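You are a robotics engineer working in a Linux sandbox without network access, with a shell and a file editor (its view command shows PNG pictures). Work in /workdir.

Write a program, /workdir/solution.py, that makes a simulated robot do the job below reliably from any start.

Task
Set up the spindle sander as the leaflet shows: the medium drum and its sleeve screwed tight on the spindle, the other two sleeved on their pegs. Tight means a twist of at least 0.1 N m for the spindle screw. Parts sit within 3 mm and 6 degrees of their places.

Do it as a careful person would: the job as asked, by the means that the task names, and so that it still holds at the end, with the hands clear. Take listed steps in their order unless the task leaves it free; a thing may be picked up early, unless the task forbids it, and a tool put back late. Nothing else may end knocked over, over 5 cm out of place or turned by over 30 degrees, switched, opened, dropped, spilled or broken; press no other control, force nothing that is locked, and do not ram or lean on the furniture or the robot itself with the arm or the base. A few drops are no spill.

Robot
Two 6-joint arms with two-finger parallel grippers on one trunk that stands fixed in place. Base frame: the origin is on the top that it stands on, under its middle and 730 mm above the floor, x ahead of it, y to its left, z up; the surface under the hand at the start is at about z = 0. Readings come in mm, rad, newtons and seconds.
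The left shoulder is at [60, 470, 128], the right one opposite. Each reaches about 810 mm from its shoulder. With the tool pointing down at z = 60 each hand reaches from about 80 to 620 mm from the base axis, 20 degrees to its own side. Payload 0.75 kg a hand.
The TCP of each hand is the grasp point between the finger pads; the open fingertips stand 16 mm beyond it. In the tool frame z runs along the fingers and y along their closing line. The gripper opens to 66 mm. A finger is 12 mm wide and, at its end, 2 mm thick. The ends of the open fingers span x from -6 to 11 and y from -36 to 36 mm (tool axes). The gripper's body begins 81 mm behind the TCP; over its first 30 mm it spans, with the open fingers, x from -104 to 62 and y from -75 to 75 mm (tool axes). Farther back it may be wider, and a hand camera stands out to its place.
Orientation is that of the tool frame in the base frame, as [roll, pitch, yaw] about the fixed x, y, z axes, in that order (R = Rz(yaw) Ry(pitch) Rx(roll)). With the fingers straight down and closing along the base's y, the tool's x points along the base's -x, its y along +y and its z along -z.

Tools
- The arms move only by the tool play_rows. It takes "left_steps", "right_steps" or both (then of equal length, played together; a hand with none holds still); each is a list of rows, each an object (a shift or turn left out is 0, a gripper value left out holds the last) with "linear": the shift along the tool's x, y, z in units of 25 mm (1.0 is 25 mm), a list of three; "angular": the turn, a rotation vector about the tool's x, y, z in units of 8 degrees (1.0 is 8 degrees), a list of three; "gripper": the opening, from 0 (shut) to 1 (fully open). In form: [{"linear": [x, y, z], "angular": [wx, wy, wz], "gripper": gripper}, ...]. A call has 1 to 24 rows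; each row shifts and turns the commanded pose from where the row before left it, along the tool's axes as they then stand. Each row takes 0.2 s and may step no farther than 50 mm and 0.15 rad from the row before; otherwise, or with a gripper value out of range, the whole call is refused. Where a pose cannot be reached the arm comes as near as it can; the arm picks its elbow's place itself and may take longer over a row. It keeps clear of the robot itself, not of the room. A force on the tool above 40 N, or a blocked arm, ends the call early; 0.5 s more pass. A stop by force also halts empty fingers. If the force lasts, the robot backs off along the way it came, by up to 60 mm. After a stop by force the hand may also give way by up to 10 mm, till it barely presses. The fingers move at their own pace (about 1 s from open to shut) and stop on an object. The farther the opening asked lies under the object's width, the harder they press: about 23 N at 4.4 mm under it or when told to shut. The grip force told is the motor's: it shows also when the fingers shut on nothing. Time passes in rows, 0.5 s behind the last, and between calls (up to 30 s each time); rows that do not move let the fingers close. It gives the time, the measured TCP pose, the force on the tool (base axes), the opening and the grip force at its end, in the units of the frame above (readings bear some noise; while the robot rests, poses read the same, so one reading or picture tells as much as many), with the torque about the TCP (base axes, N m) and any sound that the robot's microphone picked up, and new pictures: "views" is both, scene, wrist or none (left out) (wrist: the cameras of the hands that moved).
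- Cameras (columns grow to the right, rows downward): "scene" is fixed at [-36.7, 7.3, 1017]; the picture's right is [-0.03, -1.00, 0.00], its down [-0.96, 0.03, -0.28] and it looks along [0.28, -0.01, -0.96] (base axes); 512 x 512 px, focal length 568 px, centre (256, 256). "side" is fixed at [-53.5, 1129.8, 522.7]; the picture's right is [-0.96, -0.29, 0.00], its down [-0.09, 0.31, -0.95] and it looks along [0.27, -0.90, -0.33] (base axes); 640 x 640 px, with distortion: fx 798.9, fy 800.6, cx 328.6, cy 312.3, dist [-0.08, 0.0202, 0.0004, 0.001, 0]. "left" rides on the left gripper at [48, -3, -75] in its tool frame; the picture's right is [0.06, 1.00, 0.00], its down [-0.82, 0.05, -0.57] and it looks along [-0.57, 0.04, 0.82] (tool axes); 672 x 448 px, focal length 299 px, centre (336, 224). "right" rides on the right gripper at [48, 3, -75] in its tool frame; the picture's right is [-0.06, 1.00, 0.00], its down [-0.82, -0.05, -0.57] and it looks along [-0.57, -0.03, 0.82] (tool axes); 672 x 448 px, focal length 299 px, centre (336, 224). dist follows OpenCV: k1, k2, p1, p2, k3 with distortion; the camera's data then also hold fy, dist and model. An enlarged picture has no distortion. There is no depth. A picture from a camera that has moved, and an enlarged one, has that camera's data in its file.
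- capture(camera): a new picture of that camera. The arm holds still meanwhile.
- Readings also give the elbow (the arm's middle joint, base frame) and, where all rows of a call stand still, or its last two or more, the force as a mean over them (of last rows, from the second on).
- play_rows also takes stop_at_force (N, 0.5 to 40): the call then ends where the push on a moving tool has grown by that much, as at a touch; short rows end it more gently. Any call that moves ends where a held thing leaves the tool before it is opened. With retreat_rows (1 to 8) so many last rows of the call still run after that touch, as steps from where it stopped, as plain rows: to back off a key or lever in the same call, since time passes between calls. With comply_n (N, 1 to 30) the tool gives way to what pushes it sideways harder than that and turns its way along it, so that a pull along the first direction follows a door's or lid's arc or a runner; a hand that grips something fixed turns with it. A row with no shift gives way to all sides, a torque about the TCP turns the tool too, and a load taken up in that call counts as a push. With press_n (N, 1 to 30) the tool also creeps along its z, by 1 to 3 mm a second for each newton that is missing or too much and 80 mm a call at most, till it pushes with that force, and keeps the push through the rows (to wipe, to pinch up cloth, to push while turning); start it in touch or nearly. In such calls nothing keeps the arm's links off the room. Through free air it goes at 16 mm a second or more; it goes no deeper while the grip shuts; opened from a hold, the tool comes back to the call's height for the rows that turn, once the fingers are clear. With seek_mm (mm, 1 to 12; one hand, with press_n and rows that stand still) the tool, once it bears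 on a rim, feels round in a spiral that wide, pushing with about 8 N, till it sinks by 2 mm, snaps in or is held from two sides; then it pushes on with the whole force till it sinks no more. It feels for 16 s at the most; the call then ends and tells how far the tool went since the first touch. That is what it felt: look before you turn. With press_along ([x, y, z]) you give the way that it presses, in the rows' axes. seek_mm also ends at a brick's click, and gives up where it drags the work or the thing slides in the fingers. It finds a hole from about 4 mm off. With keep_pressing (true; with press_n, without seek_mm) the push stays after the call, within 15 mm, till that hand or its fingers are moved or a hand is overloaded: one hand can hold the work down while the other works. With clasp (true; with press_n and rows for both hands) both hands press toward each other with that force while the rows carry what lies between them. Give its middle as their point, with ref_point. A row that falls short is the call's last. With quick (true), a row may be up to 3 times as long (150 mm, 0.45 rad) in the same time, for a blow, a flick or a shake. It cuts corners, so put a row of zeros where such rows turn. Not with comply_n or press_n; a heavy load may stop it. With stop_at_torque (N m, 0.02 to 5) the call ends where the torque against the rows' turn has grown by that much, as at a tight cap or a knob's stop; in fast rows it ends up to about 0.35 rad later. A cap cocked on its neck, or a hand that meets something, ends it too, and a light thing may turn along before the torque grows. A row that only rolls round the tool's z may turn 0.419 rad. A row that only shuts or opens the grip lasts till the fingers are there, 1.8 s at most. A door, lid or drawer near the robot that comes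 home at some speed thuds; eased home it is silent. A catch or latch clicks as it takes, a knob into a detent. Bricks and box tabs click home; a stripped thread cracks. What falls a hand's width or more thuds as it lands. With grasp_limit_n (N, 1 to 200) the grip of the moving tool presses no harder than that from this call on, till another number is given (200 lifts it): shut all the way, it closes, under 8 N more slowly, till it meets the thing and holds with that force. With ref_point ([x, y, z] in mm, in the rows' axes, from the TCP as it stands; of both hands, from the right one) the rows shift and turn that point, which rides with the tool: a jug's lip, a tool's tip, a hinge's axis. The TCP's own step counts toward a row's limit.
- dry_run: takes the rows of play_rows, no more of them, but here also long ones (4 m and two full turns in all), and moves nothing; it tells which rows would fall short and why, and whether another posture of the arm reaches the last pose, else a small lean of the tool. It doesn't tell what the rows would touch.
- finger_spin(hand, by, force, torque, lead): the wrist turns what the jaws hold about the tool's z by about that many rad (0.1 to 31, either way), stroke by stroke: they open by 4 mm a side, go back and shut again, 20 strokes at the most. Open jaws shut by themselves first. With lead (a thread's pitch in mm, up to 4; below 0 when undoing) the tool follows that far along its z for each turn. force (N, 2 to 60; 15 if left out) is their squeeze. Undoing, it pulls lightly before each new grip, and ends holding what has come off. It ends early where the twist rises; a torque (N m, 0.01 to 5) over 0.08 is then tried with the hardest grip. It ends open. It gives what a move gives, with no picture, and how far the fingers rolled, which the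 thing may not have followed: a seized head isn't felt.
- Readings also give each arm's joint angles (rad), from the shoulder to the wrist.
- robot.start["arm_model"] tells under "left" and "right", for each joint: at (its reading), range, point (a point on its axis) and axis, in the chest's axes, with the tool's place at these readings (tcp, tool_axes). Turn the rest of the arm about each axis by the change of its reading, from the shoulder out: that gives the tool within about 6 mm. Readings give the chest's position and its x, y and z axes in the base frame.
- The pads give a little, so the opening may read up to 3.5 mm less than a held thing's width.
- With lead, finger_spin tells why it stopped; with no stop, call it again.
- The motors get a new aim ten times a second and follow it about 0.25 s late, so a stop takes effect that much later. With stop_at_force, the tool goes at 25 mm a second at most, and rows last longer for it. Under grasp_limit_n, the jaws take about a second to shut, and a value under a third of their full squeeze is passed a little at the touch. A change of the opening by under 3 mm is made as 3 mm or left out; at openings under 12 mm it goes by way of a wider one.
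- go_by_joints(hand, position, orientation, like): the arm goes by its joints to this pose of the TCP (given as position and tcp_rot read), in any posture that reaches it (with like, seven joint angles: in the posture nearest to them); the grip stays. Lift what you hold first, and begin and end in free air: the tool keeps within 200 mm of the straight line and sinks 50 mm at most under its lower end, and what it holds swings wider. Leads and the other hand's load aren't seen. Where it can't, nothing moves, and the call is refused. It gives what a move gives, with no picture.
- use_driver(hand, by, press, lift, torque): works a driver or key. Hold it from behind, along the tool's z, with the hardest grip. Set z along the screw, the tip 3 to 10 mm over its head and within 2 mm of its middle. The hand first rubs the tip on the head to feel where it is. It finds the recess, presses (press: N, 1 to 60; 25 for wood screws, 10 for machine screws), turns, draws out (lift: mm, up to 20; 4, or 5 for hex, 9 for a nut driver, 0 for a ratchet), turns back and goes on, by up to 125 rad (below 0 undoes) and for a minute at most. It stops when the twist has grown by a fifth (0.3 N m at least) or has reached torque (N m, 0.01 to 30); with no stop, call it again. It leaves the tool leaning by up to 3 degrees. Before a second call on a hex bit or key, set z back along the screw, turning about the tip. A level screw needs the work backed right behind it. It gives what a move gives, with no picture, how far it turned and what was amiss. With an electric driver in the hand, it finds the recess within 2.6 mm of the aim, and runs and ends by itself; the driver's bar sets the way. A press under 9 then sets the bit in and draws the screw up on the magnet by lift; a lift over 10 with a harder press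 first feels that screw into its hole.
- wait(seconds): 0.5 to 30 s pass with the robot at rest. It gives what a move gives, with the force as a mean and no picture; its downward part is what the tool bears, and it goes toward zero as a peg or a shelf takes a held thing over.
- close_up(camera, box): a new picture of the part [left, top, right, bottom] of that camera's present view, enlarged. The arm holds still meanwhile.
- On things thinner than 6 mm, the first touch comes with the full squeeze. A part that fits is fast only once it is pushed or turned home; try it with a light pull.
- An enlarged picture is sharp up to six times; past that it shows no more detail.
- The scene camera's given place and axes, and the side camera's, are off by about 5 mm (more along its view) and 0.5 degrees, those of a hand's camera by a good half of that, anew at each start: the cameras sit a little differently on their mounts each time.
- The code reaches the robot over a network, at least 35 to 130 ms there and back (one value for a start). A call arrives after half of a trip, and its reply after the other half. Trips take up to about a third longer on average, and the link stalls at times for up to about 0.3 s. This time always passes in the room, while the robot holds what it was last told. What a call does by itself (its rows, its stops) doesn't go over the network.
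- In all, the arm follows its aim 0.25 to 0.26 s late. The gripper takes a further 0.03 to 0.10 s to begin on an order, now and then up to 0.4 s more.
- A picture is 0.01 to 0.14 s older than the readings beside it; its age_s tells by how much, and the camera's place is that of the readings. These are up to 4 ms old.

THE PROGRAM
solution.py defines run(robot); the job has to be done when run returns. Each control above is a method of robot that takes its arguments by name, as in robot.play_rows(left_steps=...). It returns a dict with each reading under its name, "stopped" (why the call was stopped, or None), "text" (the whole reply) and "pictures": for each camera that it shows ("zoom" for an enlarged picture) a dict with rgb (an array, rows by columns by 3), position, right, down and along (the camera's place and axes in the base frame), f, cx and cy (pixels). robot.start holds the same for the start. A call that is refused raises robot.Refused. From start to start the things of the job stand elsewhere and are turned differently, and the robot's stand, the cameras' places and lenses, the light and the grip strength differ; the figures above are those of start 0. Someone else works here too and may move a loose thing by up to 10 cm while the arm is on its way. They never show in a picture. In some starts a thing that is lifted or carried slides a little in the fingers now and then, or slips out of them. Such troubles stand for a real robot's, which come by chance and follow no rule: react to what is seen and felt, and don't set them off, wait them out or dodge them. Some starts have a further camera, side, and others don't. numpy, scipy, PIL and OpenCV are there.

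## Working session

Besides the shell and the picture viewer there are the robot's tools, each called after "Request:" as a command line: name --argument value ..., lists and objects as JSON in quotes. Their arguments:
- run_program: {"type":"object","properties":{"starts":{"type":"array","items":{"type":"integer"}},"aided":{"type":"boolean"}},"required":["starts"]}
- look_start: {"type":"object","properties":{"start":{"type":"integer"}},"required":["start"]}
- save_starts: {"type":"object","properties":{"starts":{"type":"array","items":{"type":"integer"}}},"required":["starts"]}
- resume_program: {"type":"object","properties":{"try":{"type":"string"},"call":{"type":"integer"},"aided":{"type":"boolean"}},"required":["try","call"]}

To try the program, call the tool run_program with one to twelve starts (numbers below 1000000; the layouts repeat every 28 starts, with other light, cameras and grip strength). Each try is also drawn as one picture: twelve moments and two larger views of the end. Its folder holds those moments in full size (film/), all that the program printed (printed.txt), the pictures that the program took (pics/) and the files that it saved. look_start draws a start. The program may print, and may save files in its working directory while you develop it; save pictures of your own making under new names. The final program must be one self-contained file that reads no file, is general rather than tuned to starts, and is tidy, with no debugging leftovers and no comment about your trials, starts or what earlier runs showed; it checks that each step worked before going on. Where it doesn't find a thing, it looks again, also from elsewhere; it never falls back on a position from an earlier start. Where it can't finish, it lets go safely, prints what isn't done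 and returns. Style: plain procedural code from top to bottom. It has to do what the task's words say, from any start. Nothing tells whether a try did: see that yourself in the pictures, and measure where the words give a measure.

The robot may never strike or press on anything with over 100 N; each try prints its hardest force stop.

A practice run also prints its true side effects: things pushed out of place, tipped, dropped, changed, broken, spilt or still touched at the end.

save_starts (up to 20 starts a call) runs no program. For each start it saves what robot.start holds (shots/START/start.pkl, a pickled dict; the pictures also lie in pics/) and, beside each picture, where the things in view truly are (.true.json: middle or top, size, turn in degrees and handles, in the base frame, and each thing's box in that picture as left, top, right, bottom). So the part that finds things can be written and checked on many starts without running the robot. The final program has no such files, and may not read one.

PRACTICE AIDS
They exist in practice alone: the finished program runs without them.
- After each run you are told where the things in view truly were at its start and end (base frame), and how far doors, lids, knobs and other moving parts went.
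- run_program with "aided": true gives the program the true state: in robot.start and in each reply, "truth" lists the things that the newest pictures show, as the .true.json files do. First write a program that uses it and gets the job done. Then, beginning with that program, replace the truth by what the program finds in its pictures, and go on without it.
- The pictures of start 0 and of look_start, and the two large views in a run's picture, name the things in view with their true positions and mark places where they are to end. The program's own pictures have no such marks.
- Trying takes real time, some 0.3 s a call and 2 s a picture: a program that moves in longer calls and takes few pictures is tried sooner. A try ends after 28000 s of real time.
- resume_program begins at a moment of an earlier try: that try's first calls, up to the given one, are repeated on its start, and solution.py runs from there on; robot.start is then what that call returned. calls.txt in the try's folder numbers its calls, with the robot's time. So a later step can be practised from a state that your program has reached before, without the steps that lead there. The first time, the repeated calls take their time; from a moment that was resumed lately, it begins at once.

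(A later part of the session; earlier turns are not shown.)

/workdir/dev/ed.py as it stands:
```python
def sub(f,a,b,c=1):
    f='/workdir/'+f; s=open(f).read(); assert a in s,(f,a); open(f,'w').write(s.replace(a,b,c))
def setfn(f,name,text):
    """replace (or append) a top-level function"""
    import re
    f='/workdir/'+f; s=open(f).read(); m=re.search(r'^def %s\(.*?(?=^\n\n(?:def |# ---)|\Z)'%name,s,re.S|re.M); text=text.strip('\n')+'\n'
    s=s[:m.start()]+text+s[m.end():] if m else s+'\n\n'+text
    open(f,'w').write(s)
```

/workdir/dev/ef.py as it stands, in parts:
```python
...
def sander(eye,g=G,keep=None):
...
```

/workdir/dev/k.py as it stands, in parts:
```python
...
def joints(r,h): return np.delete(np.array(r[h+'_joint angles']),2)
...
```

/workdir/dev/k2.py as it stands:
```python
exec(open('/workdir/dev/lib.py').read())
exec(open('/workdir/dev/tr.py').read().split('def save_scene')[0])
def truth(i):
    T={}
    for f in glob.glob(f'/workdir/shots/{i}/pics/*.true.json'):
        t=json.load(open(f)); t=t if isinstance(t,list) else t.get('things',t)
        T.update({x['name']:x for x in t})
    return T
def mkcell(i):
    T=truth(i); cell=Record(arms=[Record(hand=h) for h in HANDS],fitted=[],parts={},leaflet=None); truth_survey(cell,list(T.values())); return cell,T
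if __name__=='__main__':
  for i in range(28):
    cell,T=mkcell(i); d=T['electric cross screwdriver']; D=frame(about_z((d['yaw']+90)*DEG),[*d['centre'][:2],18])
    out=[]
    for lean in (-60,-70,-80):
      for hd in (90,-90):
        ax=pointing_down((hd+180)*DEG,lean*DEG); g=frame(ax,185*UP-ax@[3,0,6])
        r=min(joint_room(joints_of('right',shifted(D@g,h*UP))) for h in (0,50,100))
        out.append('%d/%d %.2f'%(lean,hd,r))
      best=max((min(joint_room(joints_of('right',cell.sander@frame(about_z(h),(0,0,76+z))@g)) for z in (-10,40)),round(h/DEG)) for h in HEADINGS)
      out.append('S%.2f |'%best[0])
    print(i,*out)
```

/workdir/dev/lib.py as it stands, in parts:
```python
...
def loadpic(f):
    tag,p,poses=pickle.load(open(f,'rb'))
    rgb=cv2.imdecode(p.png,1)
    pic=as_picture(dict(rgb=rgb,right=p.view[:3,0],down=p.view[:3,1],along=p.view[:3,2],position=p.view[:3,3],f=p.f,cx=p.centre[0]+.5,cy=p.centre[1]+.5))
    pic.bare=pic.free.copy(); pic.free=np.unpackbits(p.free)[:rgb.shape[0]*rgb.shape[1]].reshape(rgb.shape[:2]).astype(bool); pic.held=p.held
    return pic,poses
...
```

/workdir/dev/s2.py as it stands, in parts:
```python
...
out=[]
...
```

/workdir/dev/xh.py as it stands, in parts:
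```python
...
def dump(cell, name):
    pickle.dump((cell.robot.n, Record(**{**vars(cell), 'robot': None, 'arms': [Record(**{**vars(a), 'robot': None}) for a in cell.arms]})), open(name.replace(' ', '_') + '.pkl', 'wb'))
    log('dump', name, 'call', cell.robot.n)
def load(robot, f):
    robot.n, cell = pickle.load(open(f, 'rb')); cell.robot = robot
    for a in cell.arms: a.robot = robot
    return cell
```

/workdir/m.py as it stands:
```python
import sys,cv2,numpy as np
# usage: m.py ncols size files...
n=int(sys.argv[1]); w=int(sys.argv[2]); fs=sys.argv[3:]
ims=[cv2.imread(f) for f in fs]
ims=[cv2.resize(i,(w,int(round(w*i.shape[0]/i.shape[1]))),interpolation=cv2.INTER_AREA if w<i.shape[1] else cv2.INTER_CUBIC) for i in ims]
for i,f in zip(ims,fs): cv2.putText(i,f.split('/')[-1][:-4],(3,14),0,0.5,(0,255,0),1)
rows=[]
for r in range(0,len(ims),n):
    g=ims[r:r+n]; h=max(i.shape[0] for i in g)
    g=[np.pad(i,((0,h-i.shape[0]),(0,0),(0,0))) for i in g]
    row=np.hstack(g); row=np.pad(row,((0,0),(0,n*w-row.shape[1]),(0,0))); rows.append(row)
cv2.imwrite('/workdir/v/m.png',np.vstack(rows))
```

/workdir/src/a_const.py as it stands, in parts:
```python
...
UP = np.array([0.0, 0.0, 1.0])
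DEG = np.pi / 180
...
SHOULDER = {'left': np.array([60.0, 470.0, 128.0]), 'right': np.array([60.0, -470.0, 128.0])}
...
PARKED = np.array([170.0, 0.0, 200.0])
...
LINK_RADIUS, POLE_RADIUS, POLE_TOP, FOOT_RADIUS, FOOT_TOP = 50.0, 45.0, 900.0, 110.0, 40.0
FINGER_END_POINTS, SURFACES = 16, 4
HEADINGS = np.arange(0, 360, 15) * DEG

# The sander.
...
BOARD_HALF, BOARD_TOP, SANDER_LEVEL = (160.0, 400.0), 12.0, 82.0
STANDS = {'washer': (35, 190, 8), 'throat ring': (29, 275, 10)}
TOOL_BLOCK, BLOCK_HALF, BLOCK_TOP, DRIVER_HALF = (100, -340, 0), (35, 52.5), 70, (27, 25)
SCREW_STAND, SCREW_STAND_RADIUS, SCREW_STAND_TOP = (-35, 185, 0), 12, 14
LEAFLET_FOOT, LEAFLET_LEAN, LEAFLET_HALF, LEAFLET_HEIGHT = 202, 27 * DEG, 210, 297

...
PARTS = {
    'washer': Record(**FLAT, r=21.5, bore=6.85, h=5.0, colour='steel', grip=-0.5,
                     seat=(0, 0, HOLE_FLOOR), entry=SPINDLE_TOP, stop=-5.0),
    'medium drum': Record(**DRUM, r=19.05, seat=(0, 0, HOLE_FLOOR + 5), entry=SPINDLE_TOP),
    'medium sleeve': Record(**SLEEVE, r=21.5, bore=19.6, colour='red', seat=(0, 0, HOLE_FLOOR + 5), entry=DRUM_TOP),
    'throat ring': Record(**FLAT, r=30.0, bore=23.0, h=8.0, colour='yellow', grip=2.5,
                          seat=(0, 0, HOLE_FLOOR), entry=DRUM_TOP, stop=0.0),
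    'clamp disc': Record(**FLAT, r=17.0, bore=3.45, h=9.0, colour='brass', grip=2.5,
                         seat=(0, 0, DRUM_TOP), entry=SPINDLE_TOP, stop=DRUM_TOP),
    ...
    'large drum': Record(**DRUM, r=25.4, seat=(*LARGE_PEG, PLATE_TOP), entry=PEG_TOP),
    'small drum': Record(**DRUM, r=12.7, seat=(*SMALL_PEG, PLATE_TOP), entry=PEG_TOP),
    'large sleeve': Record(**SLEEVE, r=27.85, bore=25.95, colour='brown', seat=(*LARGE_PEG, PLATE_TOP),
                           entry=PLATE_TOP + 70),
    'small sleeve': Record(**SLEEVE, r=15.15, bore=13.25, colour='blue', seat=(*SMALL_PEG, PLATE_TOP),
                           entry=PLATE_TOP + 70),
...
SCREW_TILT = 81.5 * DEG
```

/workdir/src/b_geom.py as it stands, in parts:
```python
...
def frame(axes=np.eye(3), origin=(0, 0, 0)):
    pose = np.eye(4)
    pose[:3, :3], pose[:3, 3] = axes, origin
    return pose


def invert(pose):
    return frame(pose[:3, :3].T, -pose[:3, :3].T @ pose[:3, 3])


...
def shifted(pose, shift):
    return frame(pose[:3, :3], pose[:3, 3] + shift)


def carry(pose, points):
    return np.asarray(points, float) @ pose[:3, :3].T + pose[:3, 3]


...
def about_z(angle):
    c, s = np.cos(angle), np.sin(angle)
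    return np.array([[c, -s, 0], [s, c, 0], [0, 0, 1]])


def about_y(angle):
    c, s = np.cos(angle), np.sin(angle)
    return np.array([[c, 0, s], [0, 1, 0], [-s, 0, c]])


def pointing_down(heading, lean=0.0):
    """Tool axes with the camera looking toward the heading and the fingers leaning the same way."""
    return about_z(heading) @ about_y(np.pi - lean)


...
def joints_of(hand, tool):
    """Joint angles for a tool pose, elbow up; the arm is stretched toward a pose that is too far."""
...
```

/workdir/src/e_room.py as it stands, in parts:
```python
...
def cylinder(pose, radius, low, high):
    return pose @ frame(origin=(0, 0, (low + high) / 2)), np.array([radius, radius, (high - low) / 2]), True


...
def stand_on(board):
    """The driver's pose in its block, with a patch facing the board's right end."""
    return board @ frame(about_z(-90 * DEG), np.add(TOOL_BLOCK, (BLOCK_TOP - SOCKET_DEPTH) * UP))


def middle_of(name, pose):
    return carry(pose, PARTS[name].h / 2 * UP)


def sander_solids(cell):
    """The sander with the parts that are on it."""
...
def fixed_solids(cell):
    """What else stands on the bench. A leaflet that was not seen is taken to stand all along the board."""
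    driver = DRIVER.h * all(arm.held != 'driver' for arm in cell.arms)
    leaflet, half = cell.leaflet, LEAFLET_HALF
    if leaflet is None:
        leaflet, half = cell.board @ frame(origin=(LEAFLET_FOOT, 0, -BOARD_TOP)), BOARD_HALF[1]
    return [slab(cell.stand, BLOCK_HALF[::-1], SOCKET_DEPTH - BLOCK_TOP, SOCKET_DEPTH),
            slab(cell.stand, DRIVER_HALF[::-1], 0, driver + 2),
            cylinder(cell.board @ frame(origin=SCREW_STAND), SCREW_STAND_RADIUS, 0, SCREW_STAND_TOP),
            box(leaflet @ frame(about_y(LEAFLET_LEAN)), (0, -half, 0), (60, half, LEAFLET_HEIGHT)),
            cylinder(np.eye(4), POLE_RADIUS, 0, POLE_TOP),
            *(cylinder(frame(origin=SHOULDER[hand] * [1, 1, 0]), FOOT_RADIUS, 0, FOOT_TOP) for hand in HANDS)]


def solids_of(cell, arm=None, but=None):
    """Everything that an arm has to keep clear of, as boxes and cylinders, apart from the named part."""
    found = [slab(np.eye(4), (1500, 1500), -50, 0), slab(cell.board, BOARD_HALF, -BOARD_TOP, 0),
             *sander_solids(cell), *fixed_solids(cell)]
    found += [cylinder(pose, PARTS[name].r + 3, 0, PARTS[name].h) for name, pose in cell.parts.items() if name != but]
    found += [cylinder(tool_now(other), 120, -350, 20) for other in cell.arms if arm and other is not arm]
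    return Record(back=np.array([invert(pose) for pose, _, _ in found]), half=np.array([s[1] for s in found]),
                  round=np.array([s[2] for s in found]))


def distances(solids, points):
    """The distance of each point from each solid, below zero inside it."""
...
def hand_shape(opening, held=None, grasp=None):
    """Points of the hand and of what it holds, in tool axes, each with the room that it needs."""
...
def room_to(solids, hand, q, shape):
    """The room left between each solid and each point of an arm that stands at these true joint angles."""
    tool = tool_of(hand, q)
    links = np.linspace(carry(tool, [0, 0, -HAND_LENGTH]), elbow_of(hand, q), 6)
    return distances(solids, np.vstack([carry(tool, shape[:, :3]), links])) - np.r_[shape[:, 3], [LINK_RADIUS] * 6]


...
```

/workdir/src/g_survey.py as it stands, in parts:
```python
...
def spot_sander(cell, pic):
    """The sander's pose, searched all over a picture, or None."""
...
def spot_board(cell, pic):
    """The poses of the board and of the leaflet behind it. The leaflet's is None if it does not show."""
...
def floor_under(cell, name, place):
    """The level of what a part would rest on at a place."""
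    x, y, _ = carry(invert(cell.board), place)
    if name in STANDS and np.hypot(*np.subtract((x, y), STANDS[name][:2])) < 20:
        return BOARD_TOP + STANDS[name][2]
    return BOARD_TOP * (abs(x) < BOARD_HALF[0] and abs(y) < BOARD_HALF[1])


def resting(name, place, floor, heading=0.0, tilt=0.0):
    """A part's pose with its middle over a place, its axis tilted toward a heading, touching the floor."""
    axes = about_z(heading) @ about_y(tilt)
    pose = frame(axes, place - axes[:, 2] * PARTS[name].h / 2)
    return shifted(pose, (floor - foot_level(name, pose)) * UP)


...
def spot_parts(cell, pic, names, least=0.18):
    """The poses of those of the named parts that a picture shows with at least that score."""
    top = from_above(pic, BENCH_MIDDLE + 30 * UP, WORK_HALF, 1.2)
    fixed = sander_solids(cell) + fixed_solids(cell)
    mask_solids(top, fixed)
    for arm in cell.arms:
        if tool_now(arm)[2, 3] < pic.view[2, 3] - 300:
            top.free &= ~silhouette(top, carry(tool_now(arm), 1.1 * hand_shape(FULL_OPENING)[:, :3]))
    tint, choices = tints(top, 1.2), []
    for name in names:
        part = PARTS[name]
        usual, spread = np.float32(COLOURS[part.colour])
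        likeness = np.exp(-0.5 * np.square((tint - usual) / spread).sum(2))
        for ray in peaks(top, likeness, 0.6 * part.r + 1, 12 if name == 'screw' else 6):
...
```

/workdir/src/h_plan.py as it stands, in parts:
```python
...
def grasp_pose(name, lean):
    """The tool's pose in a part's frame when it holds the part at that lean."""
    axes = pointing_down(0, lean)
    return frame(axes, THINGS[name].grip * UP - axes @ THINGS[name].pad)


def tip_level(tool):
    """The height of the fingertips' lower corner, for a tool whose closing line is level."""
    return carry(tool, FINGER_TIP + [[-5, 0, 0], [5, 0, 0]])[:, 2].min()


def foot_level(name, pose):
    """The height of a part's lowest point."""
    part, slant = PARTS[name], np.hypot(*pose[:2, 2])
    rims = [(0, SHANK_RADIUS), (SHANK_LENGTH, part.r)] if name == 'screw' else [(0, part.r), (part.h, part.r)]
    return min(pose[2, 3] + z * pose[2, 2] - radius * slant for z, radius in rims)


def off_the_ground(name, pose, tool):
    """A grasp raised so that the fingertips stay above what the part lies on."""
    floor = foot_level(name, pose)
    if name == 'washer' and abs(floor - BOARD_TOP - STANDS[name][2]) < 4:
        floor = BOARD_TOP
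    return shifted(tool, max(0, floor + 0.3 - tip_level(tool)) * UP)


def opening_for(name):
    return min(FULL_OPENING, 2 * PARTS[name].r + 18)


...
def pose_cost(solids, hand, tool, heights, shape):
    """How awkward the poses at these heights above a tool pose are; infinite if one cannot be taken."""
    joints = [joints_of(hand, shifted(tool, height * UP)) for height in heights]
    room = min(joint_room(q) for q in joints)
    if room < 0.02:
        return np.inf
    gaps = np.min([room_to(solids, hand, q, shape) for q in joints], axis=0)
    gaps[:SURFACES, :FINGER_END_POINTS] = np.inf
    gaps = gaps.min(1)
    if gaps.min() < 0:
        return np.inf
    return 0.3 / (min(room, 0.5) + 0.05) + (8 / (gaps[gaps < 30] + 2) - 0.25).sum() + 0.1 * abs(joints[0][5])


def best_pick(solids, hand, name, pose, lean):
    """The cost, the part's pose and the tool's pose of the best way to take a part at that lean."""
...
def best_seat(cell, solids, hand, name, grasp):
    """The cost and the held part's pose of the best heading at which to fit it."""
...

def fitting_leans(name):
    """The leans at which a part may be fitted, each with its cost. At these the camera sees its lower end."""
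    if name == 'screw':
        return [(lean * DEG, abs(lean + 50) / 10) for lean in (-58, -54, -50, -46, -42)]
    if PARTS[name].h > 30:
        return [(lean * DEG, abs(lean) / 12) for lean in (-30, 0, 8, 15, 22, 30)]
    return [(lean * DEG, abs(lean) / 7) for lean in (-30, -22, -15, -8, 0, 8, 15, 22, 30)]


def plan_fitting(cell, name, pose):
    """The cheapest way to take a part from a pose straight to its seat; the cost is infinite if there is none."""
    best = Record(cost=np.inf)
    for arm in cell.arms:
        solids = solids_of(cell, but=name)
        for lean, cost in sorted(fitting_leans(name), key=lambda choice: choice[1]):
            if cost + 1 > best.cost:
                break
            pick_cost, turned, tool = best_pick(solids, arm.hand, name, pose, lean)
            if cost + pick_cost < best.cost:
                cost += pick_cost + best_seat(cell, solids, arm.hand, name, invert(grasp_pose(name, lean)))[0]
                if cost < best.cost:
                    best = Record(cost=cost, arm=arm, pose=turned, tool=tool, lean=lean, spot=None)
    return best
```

View /workdir/v/m.png

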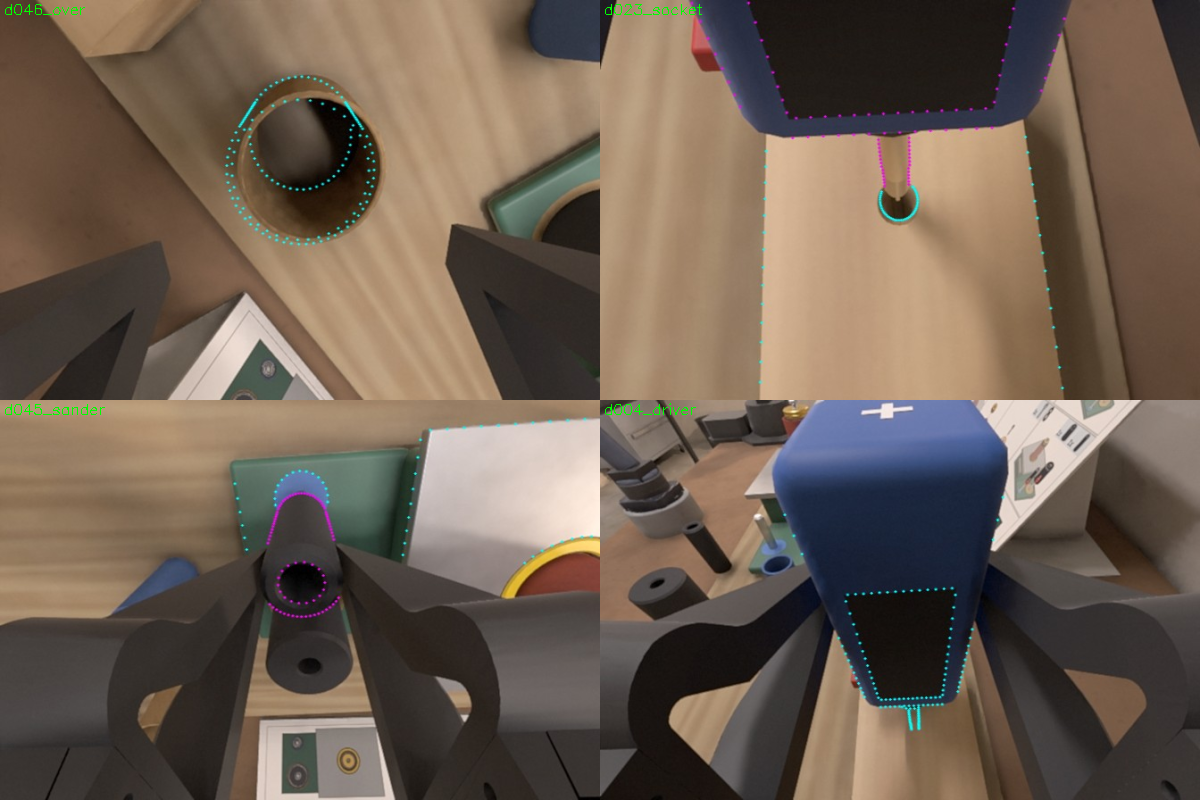

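```bash
cd /workdir && cat dev/s2.py; cat > /tmp/e.py <<'EOF'
exec(open('/workdir/dev/ed.py').read())
# ---- constants
sub('src/a_const.py',"SCREW_STAND, SCREW_STAND_RADIUS, SCREW_STAND_TOP = (-35, 185, 0), 12, 14\n","")
sub('src/a_const.py',"STANDS = {'washer': (35, 190, 8), 'throat ring': (29, 275, 10)}","STANDS, STAND_RADIUS = {'washer': (35, 190, 8), 'throat ring': (29, 275, 10), 'screw': (-35, 185, 14)}, 12")
sub('src/e_room.py',"            cylinder(cell.board @ frame(origin=SCREW_STAND), SCREW_STAND_RADIUS, 0, SCREW_STAND_TOP),\n","")
sub('src/e_room.py',"    found += [cylinder(pose, PARTS[name].r + 3","    found += [cylinder(cell.board @ frame(origin=(x, y, 0)), STAND_RADIUS, 0, top) for x, y, top in STANDS.values()]\n    found += [cylinder(pose, PARTS[name].r + 3")
sub('src/g_survey.py',"    if name in STANDS and np.hypot","    if name in STANDS and name != 'screw' and np.hypot")
sub('src/g_survey.py',"    fixed = sander_solids(cell) + fixed_solids(cell)\n","    fixed = sander_solids(cell) + fixed_solids(cell)\n    fixed.append(cylinder(cell.board @ frame(origin=(*STANDS['screw'][:2], 0)), STAND_RADIUS, 0, STANDS['screw'][2]))\n")
# ---- planning
setfn('src/h_plan.py','off_the_ground','''
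def off_the_ground(name, pose, tool):
    """A grasp raised so that the fingertips stay above what the part lies or leans on."""
    floor = foot_level(name, pose)
    if name == 'washer' and abs(floor - BOARD_TOP - STANDS[name][2]) < 4:
        floor = BOARD_TOP
    if 0.4 < abs(pose[2, 2]) < 0.96 and floor < BOARD_TOP / 2:
        floor += BOARD_TOP
    return shifted(tool, max(0, floor + 0.3 - tip_level(tool)) * UP)
''')
setfn('src/h_plan.py','fitting_leans','''
def fitting_leans(name):
    """The leans at which a part may be fitted, each with its cost. At these the camera sees its lower end."""
    if name == 'screw':
        return [(lean * DEG, abs(lean + 50) / 10) for lean in (-62, -58, -54, -50, -46, -42)]
    if PARTS[name].h > 30:
        return [(lean * DEG, abs(lean) / 12) for lean in (-60, -52, -45, -30, 0, 8, 15, 22, 30)]
    return [(lean * DEG, abs(lean) / 7) for lean in (-30, -22, -15, -8, 0, 8, 15, 22, 30)]
''')
setfn('src/h_plan.py','plan_fitting','''
def fitting_ways(cell, solids, name):
    """The arms and leans with which a part can be fitted, each with its cost, the cheapest first."""
    ways = [(cost + best_seat(cell, solids, arm.hand, name, invert(grasp_pose(name, lean)))[0], arm, lean)
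            for arm in cell.arms for lean, cost in fitting_leans(name)]
    return sorted((way for way in ways if way[0] < np.inf), key=lambda way: way[0])


def plan_pick(solids, ways, name, pose):
    """The cheapest of the ways, with the pick from a pose counted in; the cost is infinite if there is none."""
    best = Record(cost=np.inf)
    for cost, arm, lean in ways:
        if cost + 0.5 < best.cost:
            pick_cost, turned, tool = best_pick(solids, arm.hand, name, pose, lean)
            if cost + pick_cost < best.cost:
                best = Record(cost=cost + pick_cost, arm=arm, pose=turned, tool=tool, lean=lean, rest=None)
    return best


def free_spots(cell, solids, name):
    """Places on the board that are clear of everything, spread well apart, the most open first."""
    reach = np.subtract(BOARD_HALF, 40)
    spots = carry(cell.board, [(x, y, 0) for x in np.linspace(-reach[0], reach[0], 13)
                               for y in np.linspace(-reach[1], reach[1], 37)])
    room = np.minimum(distances(solids, spots + 5 * UP)[2:].min(0) - PARTS[name].r, 70)
    chosen = []
    for i in np.argsort(np.linalg.norm(spots - REST_NEAR, axis=1) / 20 - room):
        if room[i] > 18 and all(np.linalg.norm(spots[i] - spot) > 50 for spot in chosen):
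            chosen.append(spots[i])
    return chosen


def rests_at(name, spot):
    """The poses in which a part can be set down on a spot, in groups that differ only by a turn about its axis."""
    if name == 'screw':
        return [[resting(name, spot, spot[2], heading, SCREW_TILT) @ frame(about_z(spin)) for spin in (0, np.pi)]
                for heading in HEADINGS[::2]]
    return [[resting(name, spot, spot[2], heading) for heading in HEADINGS]]


def rest_cost(solids, hand, name, grasp, rest):
    return pose_cost(solids, hand, rest @ invert(grasp), (0, 25, 50), hand_shape(opening_for(name)))


def plan_move(cell, name):
    """The cheapest way to take a part to its seat or, if that is awkward, to a rest from which it is easier."""
    solids, pose = solids_of(cell, but=name), cell.parts[name]
    ways = fitting_ways(cell, solids, name)
    best = plan_pick(solids, ways, name, pose)
    if best.cost < AWKWARD:
        return best
    leans = np.arange(-90, 91, 15) if name == 'screw' or PARTS[name].h > 30 else np.arange(-30, 31, 15)
    picks = [plan_pick(solids, [(AWKWARD / 2, arm, lean * DEG)], name, pose) for arm in cell.arms for lean in leans]
    picks = [pick for pick in picks if pick.cost < best.cost]
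    for group in (group for spot in free_spots(cell, solids, name)[:24] for group in rests_at(name, spot) if picks):
        cost, pick, rest = min(((pick.cost + rest_cost(solids, pick.arm.hand, name, invert(grasp_pose(name, pick.lean)), rest),
                                 pick, rest) for pick in picks for rest in group), key=lambda choice: choice[0])
        if cost + 1 < best.cost:
            cost += plan_pick(solids, ways, name, rest).cost
            if cost < best.cost:
                best = Record(**{**vars(pick), 'cost': cost, 'rest': rest})
    return best
''')
sub('src/a_const.py',"FINGER_END_POINTS, SURFACES = 16, 4\n","FINGER_END_POINTS, SURFACES = 16, 4\nAWKWARD, REST_NEAR = 9.0, np.array([280.0, 0.0, 0.0])\n")
EOF
python3 /tmp/e.py
cat > dev/k3.py <<'EOF'
exec(open('/workdir/dev/k2.py').read().split("if __name__")[0])
import time
log=lambda *a: None
def offline(i):
    cell,T=mkcell(i); cell.stand=stand_on(cell.board); cell.misses={n:[] for n in PARTS}
    for a in cell.arms: a.held=None; a.q=joints_of(a.hand,frame(pointing_down(0),SHOULDER[a.hand]+PARKED)); a.offsets=np.zeros(6)
    f=glob.glob('/workdir/runs/*_start%d/bench*.pkl'%(i+28))
    if f:
        c=f'/workdir/dev/cache{i}.pkl'
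        if not glob.glob(c):
            pic=loadpic(f[-1])[0]; s=spot_sander(cell,pic); d=cell.sander[:3,3]-s[:3,3]; pic.view=shifted(pic.view,d*[1,1,0]); cell.sander=shifted(s,d*[1,1,0]); b,cell.leaflet=spot_board(cell,pic)
            cell.parts=spot_parts(cell,pic,list(PARTS)); pickle.dump((cell.sander,cell.leaflet,cell.parts),open(c,'wb'))
        cell.sander,cell.leaflet,cell.parts=pickle.load(open(c,'rb'))
    return cell
if __name__=='__main__':
  for i in map(int,sys.argv[1:]):
    cell=offline(i); out=[]
    for n in PARTS:
        t=time.time(); p=plan_move(cell,n); s=''
        if p.cost==np.inf: s='NONE'
        else:
            s='%s%d:%.0f'%(p.arm.hand[0],round(p.lean/DEG),p.cost)
            if p.rest is not None:
                cell.parts[n]=p.rest; q=plan_move(cell,n); s+='>(%d,%d)%s%d:%.0f[%ds]'%(*p.rest[:2,3],q.arm.hand[0],round(q.lean/DEG),q.cost,time.time()-t)
        out.append(s); cell.parts.pop(n); cell.fitted.append(n)
    print(i,*out,flush=True)
EOF
(python3 dev/k3.py $(seq 0 2 27) > /tmp/a.txt 2>&1 &  python3 dev/k3.py $(seq 1 2 27) > /tmp/b.txt 2>&1; wait); sort -n /tmp/a.txt /tmp/b.txt
```

```text
exec(open('/workdir/dev/lib.py').read())
from tab import truth
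import time
out=[]
def log(*a): out.append(' '.join(map(str,a)))
ims=[]
for f in sorted(sum([glob.glob(a) for a in sys.argv[1:]],[])):
    t0=time.time(); out.clear()
    pic,_=loadpic(f); i=int(f.split('start')[1].split('/')[0]); T=truth(i%28)
    cell=Record(fitted=[],parts={},arms=[]); cell.misses={n:[] for n in PARTS}; cell.sander=spot_sander(cell,pic)
    s=T['spindle sander']; R=about_z(s['yaw']*DEG); e=carry(cell.sander,[47.5,0,0])-s['centre']
    cell.board,cell.leaflet=spot_board(cell,pic); b=T.get('spindle sander board')
    t1=time.time(); found=spot_parts(cell,pic,list(PARTS))
    print(i,i%28,out[0][:60],e.round(),'tilt',(cell.sander[:2,2]/DEG).round(1),s['tilt'],*out[1:],(cell.board[:3,3]-b['centre']).round() if b else '',round(t1-t0),round(time.time()-t1))
    o=[]
    for n in PARTS:
        ch=sorted([(c[0],np.linalg.norm((middle_of(n,c[2])-T[TN[n]]['centre'])),np.arccos(abs(c[2][2,2]))/DEG) for c in DBG.choices if c[1]==n])[::-1]
        good=[c for c in ch if c[1]<28 and abs(c[2]-min(T[TN[n]]['tilt'],180-T[TN[n]]['tilt']))<20]; bad=[c for c in ch if c not in good]
        ok=n in found and np.linalg.norm(middle_of(n,found[n])-T[TN[n]]['centre'])<28
        o.append('%s%.2f/%.2f(%d)'%('' if ok else '!!'+n,good[0][0] if good else 0,bad[0][0] if bad else 0,good[0][1] if good else 99))
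    print('   ',*o,*[np.r_[np.round(DBG.more[id(c[2])],2),c[2][:2,3].round()] for c in sorted(DBG.choices,key=lambda c:-c[0]) if c[1]=='screw'][:2])
    top=DBG.top; top.free[:]=True; B=invert(top.view)
    items=[(B@cell.board,board_edges,True),(B@cell.sander,sander_edges,True)]+([(B@cell.leaflet,leaflet_edges,True)] if cell.leaflet is not None else [])+[(B@p,lambda e,n=n:part_edges(n,e),True) for n,p in found.items()]
    items.append((B@cell.board,lambda e:circle_edges(SCREW_STAND+SCREW_STAND_TOP*UP,SCREW_STAND_RADIUS,16),True))
    ims.append(overlay(top,items))
grid(ims[:6],2)
                                          ^^^^^^^^^^
    cell,T=mkcell(i); cell.stand=stand_on(cell.board); cell.misses={n:[] for n in PARTS}
    cell=offline(i); out=[]
  File "/workdir/dev/k3.py", line 17, in <module>
  File "/workdir/dev/k3.py", line 5, in offline
0 l0:2 r15:3 l8:3 l0:3 r8:6 l-50:4 r0:1 r0:2 r0:2 r0:2
AttributeError: 'types.SimpleNamespace' object has no attribute 'board'
Traceback (most recent call last):
1 l0:2 l0:1 l0:2 l0:3 l8:6 l-50:4 r0:1 r0:2 r0:2 r0:2
2 l0:2 l8:3 l75:10>(436,382)l8:3[3s] l0:3 r0:4 l-50:4 r15:3 l0:2 l15:4 r30:6
3 l0:2 l0:1 l22:4 l0:3 r-15:9 NONE r0:1 r-30:5 r0:2 r0:2
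4 l0:2 l8:2 l8:3 l0:3 r0:4 l90:10>(462,354)l-50:3[2s] l22:4 l15:3 r15:4 r0:3
5 l0:3 l15:3 l15:4 l0:3 r0:6 l-62:5 r0:1 NONE r0:2 r0:2
6 l0:2 l0:2 l8:3 l0:3 r0:4 l-50:4 r30:6 r30:5 r-30:8 r30:6
7 l0:2 l0:1 l0:3 l0:3 r30:12 l-90:10>(451,283)l-50:3[3s] r15:3 l8:3 r0:2 r-30:6
8 l8:4 l15:3 l22:4 l8:4 r-15:9 NONE r0:1 r0:2 r0:3 r60:9>(347,-324)r0:2[4s]
10 l0:2 r22:3 l0:2 l0:3 r15:8 l-50:3 l8:2 r22:4 r0:2 r15:5
12 l0:3 l15:3 l15:4 l0:3 r15:8 l-50:4 r0:1 r0:2 r0:2 r0:2
14 l15:5 r22:3 l22:5 l15:5 r0:5 l-50:4 r0:1 r0:2 r0:2 r0:2
16 l0:2 l0:2 l8:3 l0:3 r-22:11 NONE r0:1 r0:2 r8:3 r0:2
18 l22:5 l30:4 l30:5 l22:6 r0:5 r90:13>(392,-275)r-50:4[1s] r0:1 r8:3 r0:2 l15:4
20 l22:5 l30:5 l30:5 l22:6 r-30:12 l90:10>(452,338)l-50:4[2s] r0:1 r15:4 r0:3 r15:5
22 l0:2 l-60:8 l8:3 l0:3 r8:6 l-50:4 r0:1 r-60:9 r0:3 r0:2
24 l15:4 l22:4 l22:4 l15:5 r0:5 r-50:5 r0:4 r0:2 r0:2 r22:5
26 l0:8>(264,3)r0:2[4s] l0:7>(264,3)r0:1[5s] r30:5 l0:8>(244,2)r0:3[4s] r0:5 l-75:9>(296,3)r-50:3[2s] r0:1 r15:3 r0:2 r22:5
```

```bash
cd /workdir && python3 - <<'EOF'
exec(open('/workdir/dev/ed.py').read())
sub('dev/k3.py',"cell,T=mkcell(i); cell.stand","cell,T=mkcell(i)\n    if not hasattr(cell,'board'):\n        d=T.get('tool block') or T['electric cross screwdriver']; R=about_z((d['yaw']+90)*DEG); cell.board=frame(R,np.r_[d['centre'][:2],12]-R@TOOL_BLOCK)\n    cell.stand")
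EOF
python3 dev/k3.py 9 11 13 15 17 19 21 23 25 27; cat > dev/k4.py <<'EOF'
exec(open('/workdir/dev/k3.py').read().split("if __name__")[0])
for i,n in [(3,'screw'),(8,'screw'),(16,'screw'),(5,'small drum'),(7,'clamp disc'),(16,'clamp disc'),(20,'clamp disc'),(7,'screw')]:
    cell=offline(i); p=cell.parts[n]; m=middle_of(n,p)
    for k in list(PARTS)[:list(PARTS).index(n)]: cell.parts.pop(k); cell.fitted.append(k)
    s=solids_of(cell,but=n); d=distances(s,[m+10*UP])[:,0]; o=np.argsort(d)[:5]
    print(i,n,m.round(),'board',carry(invert(cell.board),m).round(),'axis',p[:3,2],[(int(k),round(d[k])) for k in o],len(d),cell.leaflet is not None)
EOF
python3 dev/k4.py
```

```text
9 l0:2 l0:2 l8:3 l0:3 r22:10 l-50:5 r0:2 r75:13>(218,-145)r0:2[3s] r0:2 r0:2
11 r22:6 l30:5 r8:3 l22:7 r0:5 NONE r0:3 r0:2 r0:2 r0:3
13 l30:7 l30:6 l30:6 l30:7 r0:5 r-58:5 r0:1 l30:5 r0:2 r0:3
15 l0:2 l0:2 l0:2 l0:3 r-15:9 l-50:4 r0:1 r0:2 r0:2 r0:3
17 l0:2 l0:2 l22:4 l0:3 r30:11 l-58:6 r0:1 NONE r0:3 r8:4
19 l15:5 r22:4 r22:5 l15:6 r0:4 l-50:4 l22:4 r0:2 r0:2 r8:3
21 l0:2 l8:2 l8:3 l0:3 r0:4 r-54:5 r0:1 r0:2 r0:2 r8:4
23 l30:7 l-45:6 l-45:7 l30:8 r15:8 l90:10>(458,367)l-50:4[3s] l0:1 l8:3 r0:3 r-30:6
25 l15:4 l22:4 l22:4 l15:5 r0:4 NONE l8:2 r15:3 r8:3 NONE
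27 l0:3 l15:3 l15:4 l0:4 r0:6 l-50:3 r0:2 r0:2 l15:4 r0:3Traceback (most recent call last):
  File "/workdir/dev/k4.py", line 1, in <module>
    exec(open('/workdir/dev/k3.py').read().split("if __name__")[0])
    ~~~~^^^^^^^^^^^^^^^^^^^^^^^^^^^^^^^^^^^^^^^^^^^^^^^^^^^^^^^^^^^
  File "<string>", line 1
    exec(open('/workdir/dev/k2.py').read().split("
                                                 ^
SyntaxError: unterminated string literal (detected at line 1)
```

```bash
cd /workdir && cat > dev/k4.py <<'EOF'
exec(open('/workdir/dev/k3.py').read().rsplit("if __name__",1)[0])
for i,n in [(3,'screw'),(8,'screw'),(16,'screw'),(11,'screw'),(25,'screw'),(5,'small drum'),(17,'small drum'),(25,'small sleeve'),(7,'clamp disc'),(16,'clamp disc'),(20,'clamp disc'),(17,'clamp disc'),(7,'screw')]:
    cell=offline(i); p=cell.parts[n]; m=middle_of(n,p)
    for k in list(PARTS)[:list(PARTS).index(n)]: cell.parts.pop(k); cell.fitted.append(k)
    s=solids_of(cell,but=n); d=distances(s,[m+10*UP])[:,0]; o=np.argsort(d)[:5]
    names=['bench','board','table','plate','spindle','peg','peg']+cell.fitted+['block','driver','leaflet','pole','foot','foot','st','st','st']+[k for k in cell.parts if k!=n]
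    print(i,n,m.round(),'board',carry(invert(cell.board),m).round(),'axis',p[:3,2],[(names[k],round(d[k])) for k in o if k>1],cell.leaflet is not None)
EOF
python3 dev/k4.py
```

```text
3 screw [472. -77.  16.] board [123. -47.   4.] axis [0.93 0.34 0.16] [('large drum', 36), ('leaflet', 83), ('large sleeve', 129)] False
8 screw [534. -38.  16.] board [151.   3.   4.] axis [0.99 0.07 0.16] [('leaflet', 57), ('table', 111), ('plate', 122)] False
16 screw [ 414. -217.   16.] board [  94. -141.    4.] axis [0.99 0.02 0.16] [('large drum', 42), ('small sleeve', 70), ('leaflet', 112)] False
11 screw [298. 125.  16.] board [-16. 217.   4.] axis [-0.93 -0.32  0.16] [('st', 25), ('st', 46), ('st', 62)] False
25 screw [522. -63.   5.] board [168. -69.  -7.] axis [0.03 0.99 0.15] [('leaflet', 31), ('small drum', 77), ('large drum', 114)] True
5 small drum [131. -77.  13.] board [-205.  -30.    1.] axis [ 1.    0.03 -0.  ] [('table', 86), ('plate', 96), ('pole', 107)] True
17 small drum [184.  -6.  13.] board [-207.  -38.    1.] axis [ 1.   -0.01  0.  ] [('table', 86), ('plate', 96), ('peg', 126)] True
25 small sleeve [ 567. -269.   15.] board [ 217. -275.    3.] axis [ 1.   -0.04  0.  ] [('leaflet', 67), ('block', 83), ('driver', 98)] True
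7 clamp disc [457. -92.  17.] board [ 126. -147.    5.] axis [-0.  0.  1.] [('large drum', 43), ('leaflet', 74), ('plate', 98)] True
16 clamp disc [ 352. -410.   17.] board [  28. -333.    5.] axis [0. 0. 1.] [('block', 37), ('driver', 45), ('small sleeve', 125)] False
20 clamp disc [ 221. -107.    7.] board [-139.  -90.   -5.] axis [-0.35 -0.03  0.94] [('plate', 68), ('large drum', 77), ('peg', 116)] True
17 clamp disc [ 225. -140.   12.] board [-166. -172.    0.] axis [-0.5   0.    0.86] [('plate', 67), ('large sleeve', 92), ('peg', 106)] True
7 screw [427. 148.  17.] board [96. 93.  5.] axis [-0.96  0.24  0.15] [('table', 57), ('plate', 83), ('leaflet', 100)] True
```

```bash
cd /workdir && python3 - <<'EOF'
exec(open('/workdir/dev/ed.py').read())
sub('src/h_plan.py','''    if gaps.min() < 0:
        return np.inf
    return 0.3 / (min(room, 0.5) + 0.05) + (8 / (gaps[gaps < 30] + 2) - 0.25).sum() + 0.1 * abs(joints[0][5])''','''    if gaps.min() < -4:
        return np.inf
    crowding = 8 / (np.clip(gaps, 0, 30) + 2) - 0.25 - 2 * np.minimum(gaps, 0)
    return 0.3 / (min(room, 0.5) + 0.05) + crowding.sum() + 0.1 * abs(joints[0][5])''')
EOF
cat > dev/k4.py <<'EOF'
exec(open('/workdir/dev/k3.py').read().rsplit("if __name__",1)[0])
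for i,n in [(3,'screw'),(8,'screw'),(16,'screw'),(11,'screw'),(25,'screw'),(5,'small drum'),(17,'small drum'),(25,'small sleeve'),(7,'clamp disc'),(16,'clamp disc'),(17,'clamp disc')]:
    cell=offline(i); p=cell.parts[n]; m=middle_of(n,p)
    for k in list(PARTS)[:list(PARTS).index(n)]: cell.parts.pop(k); cell.fitted.append(k)
    s=solids_of(cell,but=n); pl=plan_move(cell,n)
    names=['bench','board','table','plate','spindle','peg','peg']+cell.fitted+['block','driver','leaflet','pole','foot','foot','st','st','st']+[k for k in cell.parts if k!=n]
    print(i,n,round(pl.cost,1),getattr(pl,'lean',0)/DEG)
    if pl.cost<9: continue
    part=PARTS[n]; shape=hand_shape(opening_for(n)); hand='right'; out=[]
    ends = [p] if n in ('screw', 'clamp disc') else [p, p @ frame(about_y(np.pi), part.h * UP)]
    for lean in (-90,-75,-60,60,75,90) if n!='clamp disc' else (-30,-15,0,15,30):
      o=[]
      for end in ends:
        dh=np.arctan2(-end[2,1],-end[2,0])
        for h in (dh,dh+np.pi) if end[2,2]<.97 else HEADINGS:
            t=end@frame(about_z(h)); tool=off_the_ground(n,t,t@grasp_pose(n,lean*DEG))
            if tool[2,2]>-.6: continue
            qs=[joints_of(hand,shifted(tool,z*UP)) for z in (0,25,60)]; r=min(map(joint_room,qs)); g=np.min([room_to(s,hand,q,shape) for q in qs],0); g[:4,:16]=99; k=np.unravel_index(g.argmin(),g.shape)
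            o.append((g.min()-(r<.02)*100,'r%.2f %s %d #%d'%(r,names[k[0]],g.min(),k[1])))
      out.append('%d: %s'%(lean,[x[1] for x in sorted(o)[::-1][:2]]))
    print('  ',*out)
EOF
python3 dev/k4.py
```

```text
3 screw inf 0.0
   -90: ['r0.25 large drum -9 #37'] -75: ['r-0.22 large drum 4 #37'] -60: ['r-0.22 large drum -26 #21'] 60: ['r-0.22 large drum -26 #11'] 75: ['r-0.22 leaflet -2 #109'] 90: ['r0.34 large drum -4 #95']
8 screw inf 0.0
   -90: ['r-0.22 table 13 #109'] -75: ['r-0.22 board 12 #19'] -60: ['r-0.22 board 5 #18'] 60: ['r-0.22 board 2 #16'] 75: ['r-0.22 table 7 #107'] 90: ['r-0.22 board 17 #18']
16 screw inf 0.0
   -90: ['r0.50 large drum -10 #39'] -75: ['r0.35 large drum -11 #39'] -60: ['r0.28 large drum -5 #37'] 60: ['r0.45 leaflet -13 #109'] 75: ['r0.65 large drum -8 #33'] 90: ['r0.59 large drum -12 #33']
11 screw 13.7 -90.0
   -90: ['r-0.22 clamp disc -20 #154'] -75: ['r-0.22 clamp disc -19 #154'] -60: ['r-0.22 st -4 #11'] 60: ['r-0.08 st -5 #13'] 75: ['r-0.22 clamp disc -19 #154'] 90: ['r-0.22 clamp disc -20 #154']
25 screw inf 0.0
   -90: ['r-0.22 leaflet -7 #85'] -75: ['r-0.22 small drum 0 #41'] -60: ['r-0.22 small drum -16 #27'] 60: ['r-0.22 small drum -20 #29'] 75: ['r-0.22 small drum -5 #47'] 90: ['r-0.22 leaflet -4 #53']
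5 small drum 16.4 90.0
   -90: ['r0.65 pole 21 #107', 'r0.67 table -3 #101'] -75: ['r0.63 pole -5 #148', 'r0.75 table -22 #101'] -60: ['r0.50 pole -23 #88', 'r0.66 table -36 #95'] 60: ['r0.48 pole -28 #48', 'r0.64 table -41 #125'] 75: ['r0.74 table -6 #117', 'r0.61 pole -8 #132'] 90: ['r0.67 board 14 #17', 'r0.65 pole 3 #108']
17 small drum 15.2 90.0
   -90: ['r0.61 bench 25 #18', 'r0.58 table -4 #101'] -75: ['r0.62 pole 15 #150', 'r0.51 table -22 #95'] -60: ['r0.41 table -28 #95', 'r0.59 pole -35 #150'] 60: ['r0.39 table -33 #125', 'r0.59 pole -43 #116'] 75: ['r0.50 table -6 #117', 'r0.62 pole -37 #116'] 90: ['r0.57 board 16 #21', 'r0.61 pole -4 #116']
25 small sleeve inf 0.0
   -90: ['r0.44 driver -30 #152', 'r0.21 driver -46 #152'] -75: ['r0.58 driver -31 #151', 'r-0.22 driver -69 #153'] -60: ['r0.25 driver -20 #52', 'r-0.22 driver -62 #153'] 60: ['r0.24 driver -25 #84', 'r-0.22 driver -62 #153'] 75: ['r0.35 driver -31 #151', 'r-0.22 driver -68 #153'] 90: ['r0.24 driver -28 #151', 'r0.24 driver -44 #152']
7 clamp disc 12.3 29.999999999999996
   -30: ['r0.20 large sleeve 0 #108', 'r0.33 large drum -7 #35'] -15: ['r0.16 block 6 #125', 'r0.50 block 3 #109'] 0: ['r0.35 large drum 18 #40', 'r0.35 large drum 15 #44'] 15: ['r0.52 driver 19 #152', 'r0.54 large drum 13 #29'] 30: ['r0.17 large drum 12 #29', 'r0.24 driver 8 #151']
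16 clamp disc 11.2 -22.0
   -30: ['r0.25 board 13 #17', 'r0.09 board 13 #17'] -15: ['r0.04 driver -3 #107', 'r0.28 driver -6 #95'] 0: ['r0.19 driver -15 #148', 'r0.55 driver -16 #58'] 15: ['r0.34 block -11 #33', 'r0.49 block -13 #29'] 30: ['r0.09 driver -9 #125', 'r0.24 driver -9 #109']
17 clamp disc 11.0 29.999999999999996
   -30: ['r0.64 board 20 #17'] -15: ['r0.53 board 24 #16', 'r0.62 bench 6 #109'] 0: ['r0.55 bench 26 #19', 'r0.55 bench 24 #21'] 15: ['r0.53 board 23 #19', 'r0.62 bench 20 #95'] 30: ['r0.63 board 20 #22']
```

```bash
cd /workdir && cat > dev/k5.py <<'EOF'
exec(open('/workdir/dev/k3.py').read().rsplit("if __name__",1)[0])
for i in range(28):
    cell=offline(i); T=truth(i); s=T['spindle sander']
    c=carry(invert(cell.board)@cell.sander,[[-85,-70,0],[-85,70,0],[180,70,0],[180,-70,0]])[:,0].round()
    if s['tilt'] or s['centre'][2]!=82 or np.abs(c).max()>165: print(i,s['centre'],s['yaw'],s['tilt'],s['foot_top_z'],c)
EOF
python3 dev/k5.py; python3 m.py 3 400 shots/6/pics/000_scene.png shots/21/pics/000_scene.png shots/23/pics/000_scene.png
```

```text
1 [179.0, 50.0, 80.0] -80.0 4 [4.0, 157.0] [-235.  -97.  -51. -189.]
2 [208.0, 17.0, 80.0] 96.0 3 [6.0, 154.0] [ -68. -207. -210.  -70.]
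3 [227.0, 38.0, 82.0] -105.0 0 [12.0, 152.0] [-165.  -28.  -88. -224.]
4 [248.0, -7.0, 80.0] 10.0 1 [7.0, 153.0] [-232. -257.    4.   29.]
6 [184.0, 66.0, 82.0] 70.0 6 [0.0, 165.0] [-123. -254. -163.  -32.]
10 [229.0, 40.0, 79.0] -157.0 2 [3.0, 156.0] [ -65.  -10. -252. -308.]
11 [220.0, -119.0, 80.0] 21.0 1 [7.0, 153.0] [-205. -251.   -0.   45.]
13 [216.0, -83.0, 80.0] 95.0 2 [7.0, 153.0] [ -53. -191. -232.  -94.]
15 [183.0, 51.0, 80.0] -90.0 2 [7.0, 153.0] [-203.  -63.  -63. -203.]
16 [189.0, -46.0, 80.0] -85.0 2 [7.0, 154.0] [-207.  -68.  -49. -189.]
18 [249.0, -44.0, 82.0] 129.0 0 [12.0, 152.0] [  17.  -93. -256. -146.]
19 [253.0, -100.0, 80.0] -4.0 1 [8.0, 153.0] [-219. -212.   53.   46.]
21 [162.0, -67.0, 79.0] -105.0 7 [-3.0, 161.0] [-201.  -67. -140. -274.]
23 [217.0, -97.0, 82.0] 73.0 6 [-1.0, 166.0] [-123. -256. -175.  -41.]
25 [221.0, -29.0, 82.0] 109.0 0 [12.0, 152.0] [ -23. -154. -243. -112.]
26 [212.0, -246.0, 82.0] 108.0 0 [12.0, 152.0] [ -37. -172. -245. -110.]
27 [228.0, -10.0, 80.0] 176.0 1 [6.0, 153.0] [  18.   -3. -265. -243.]
```

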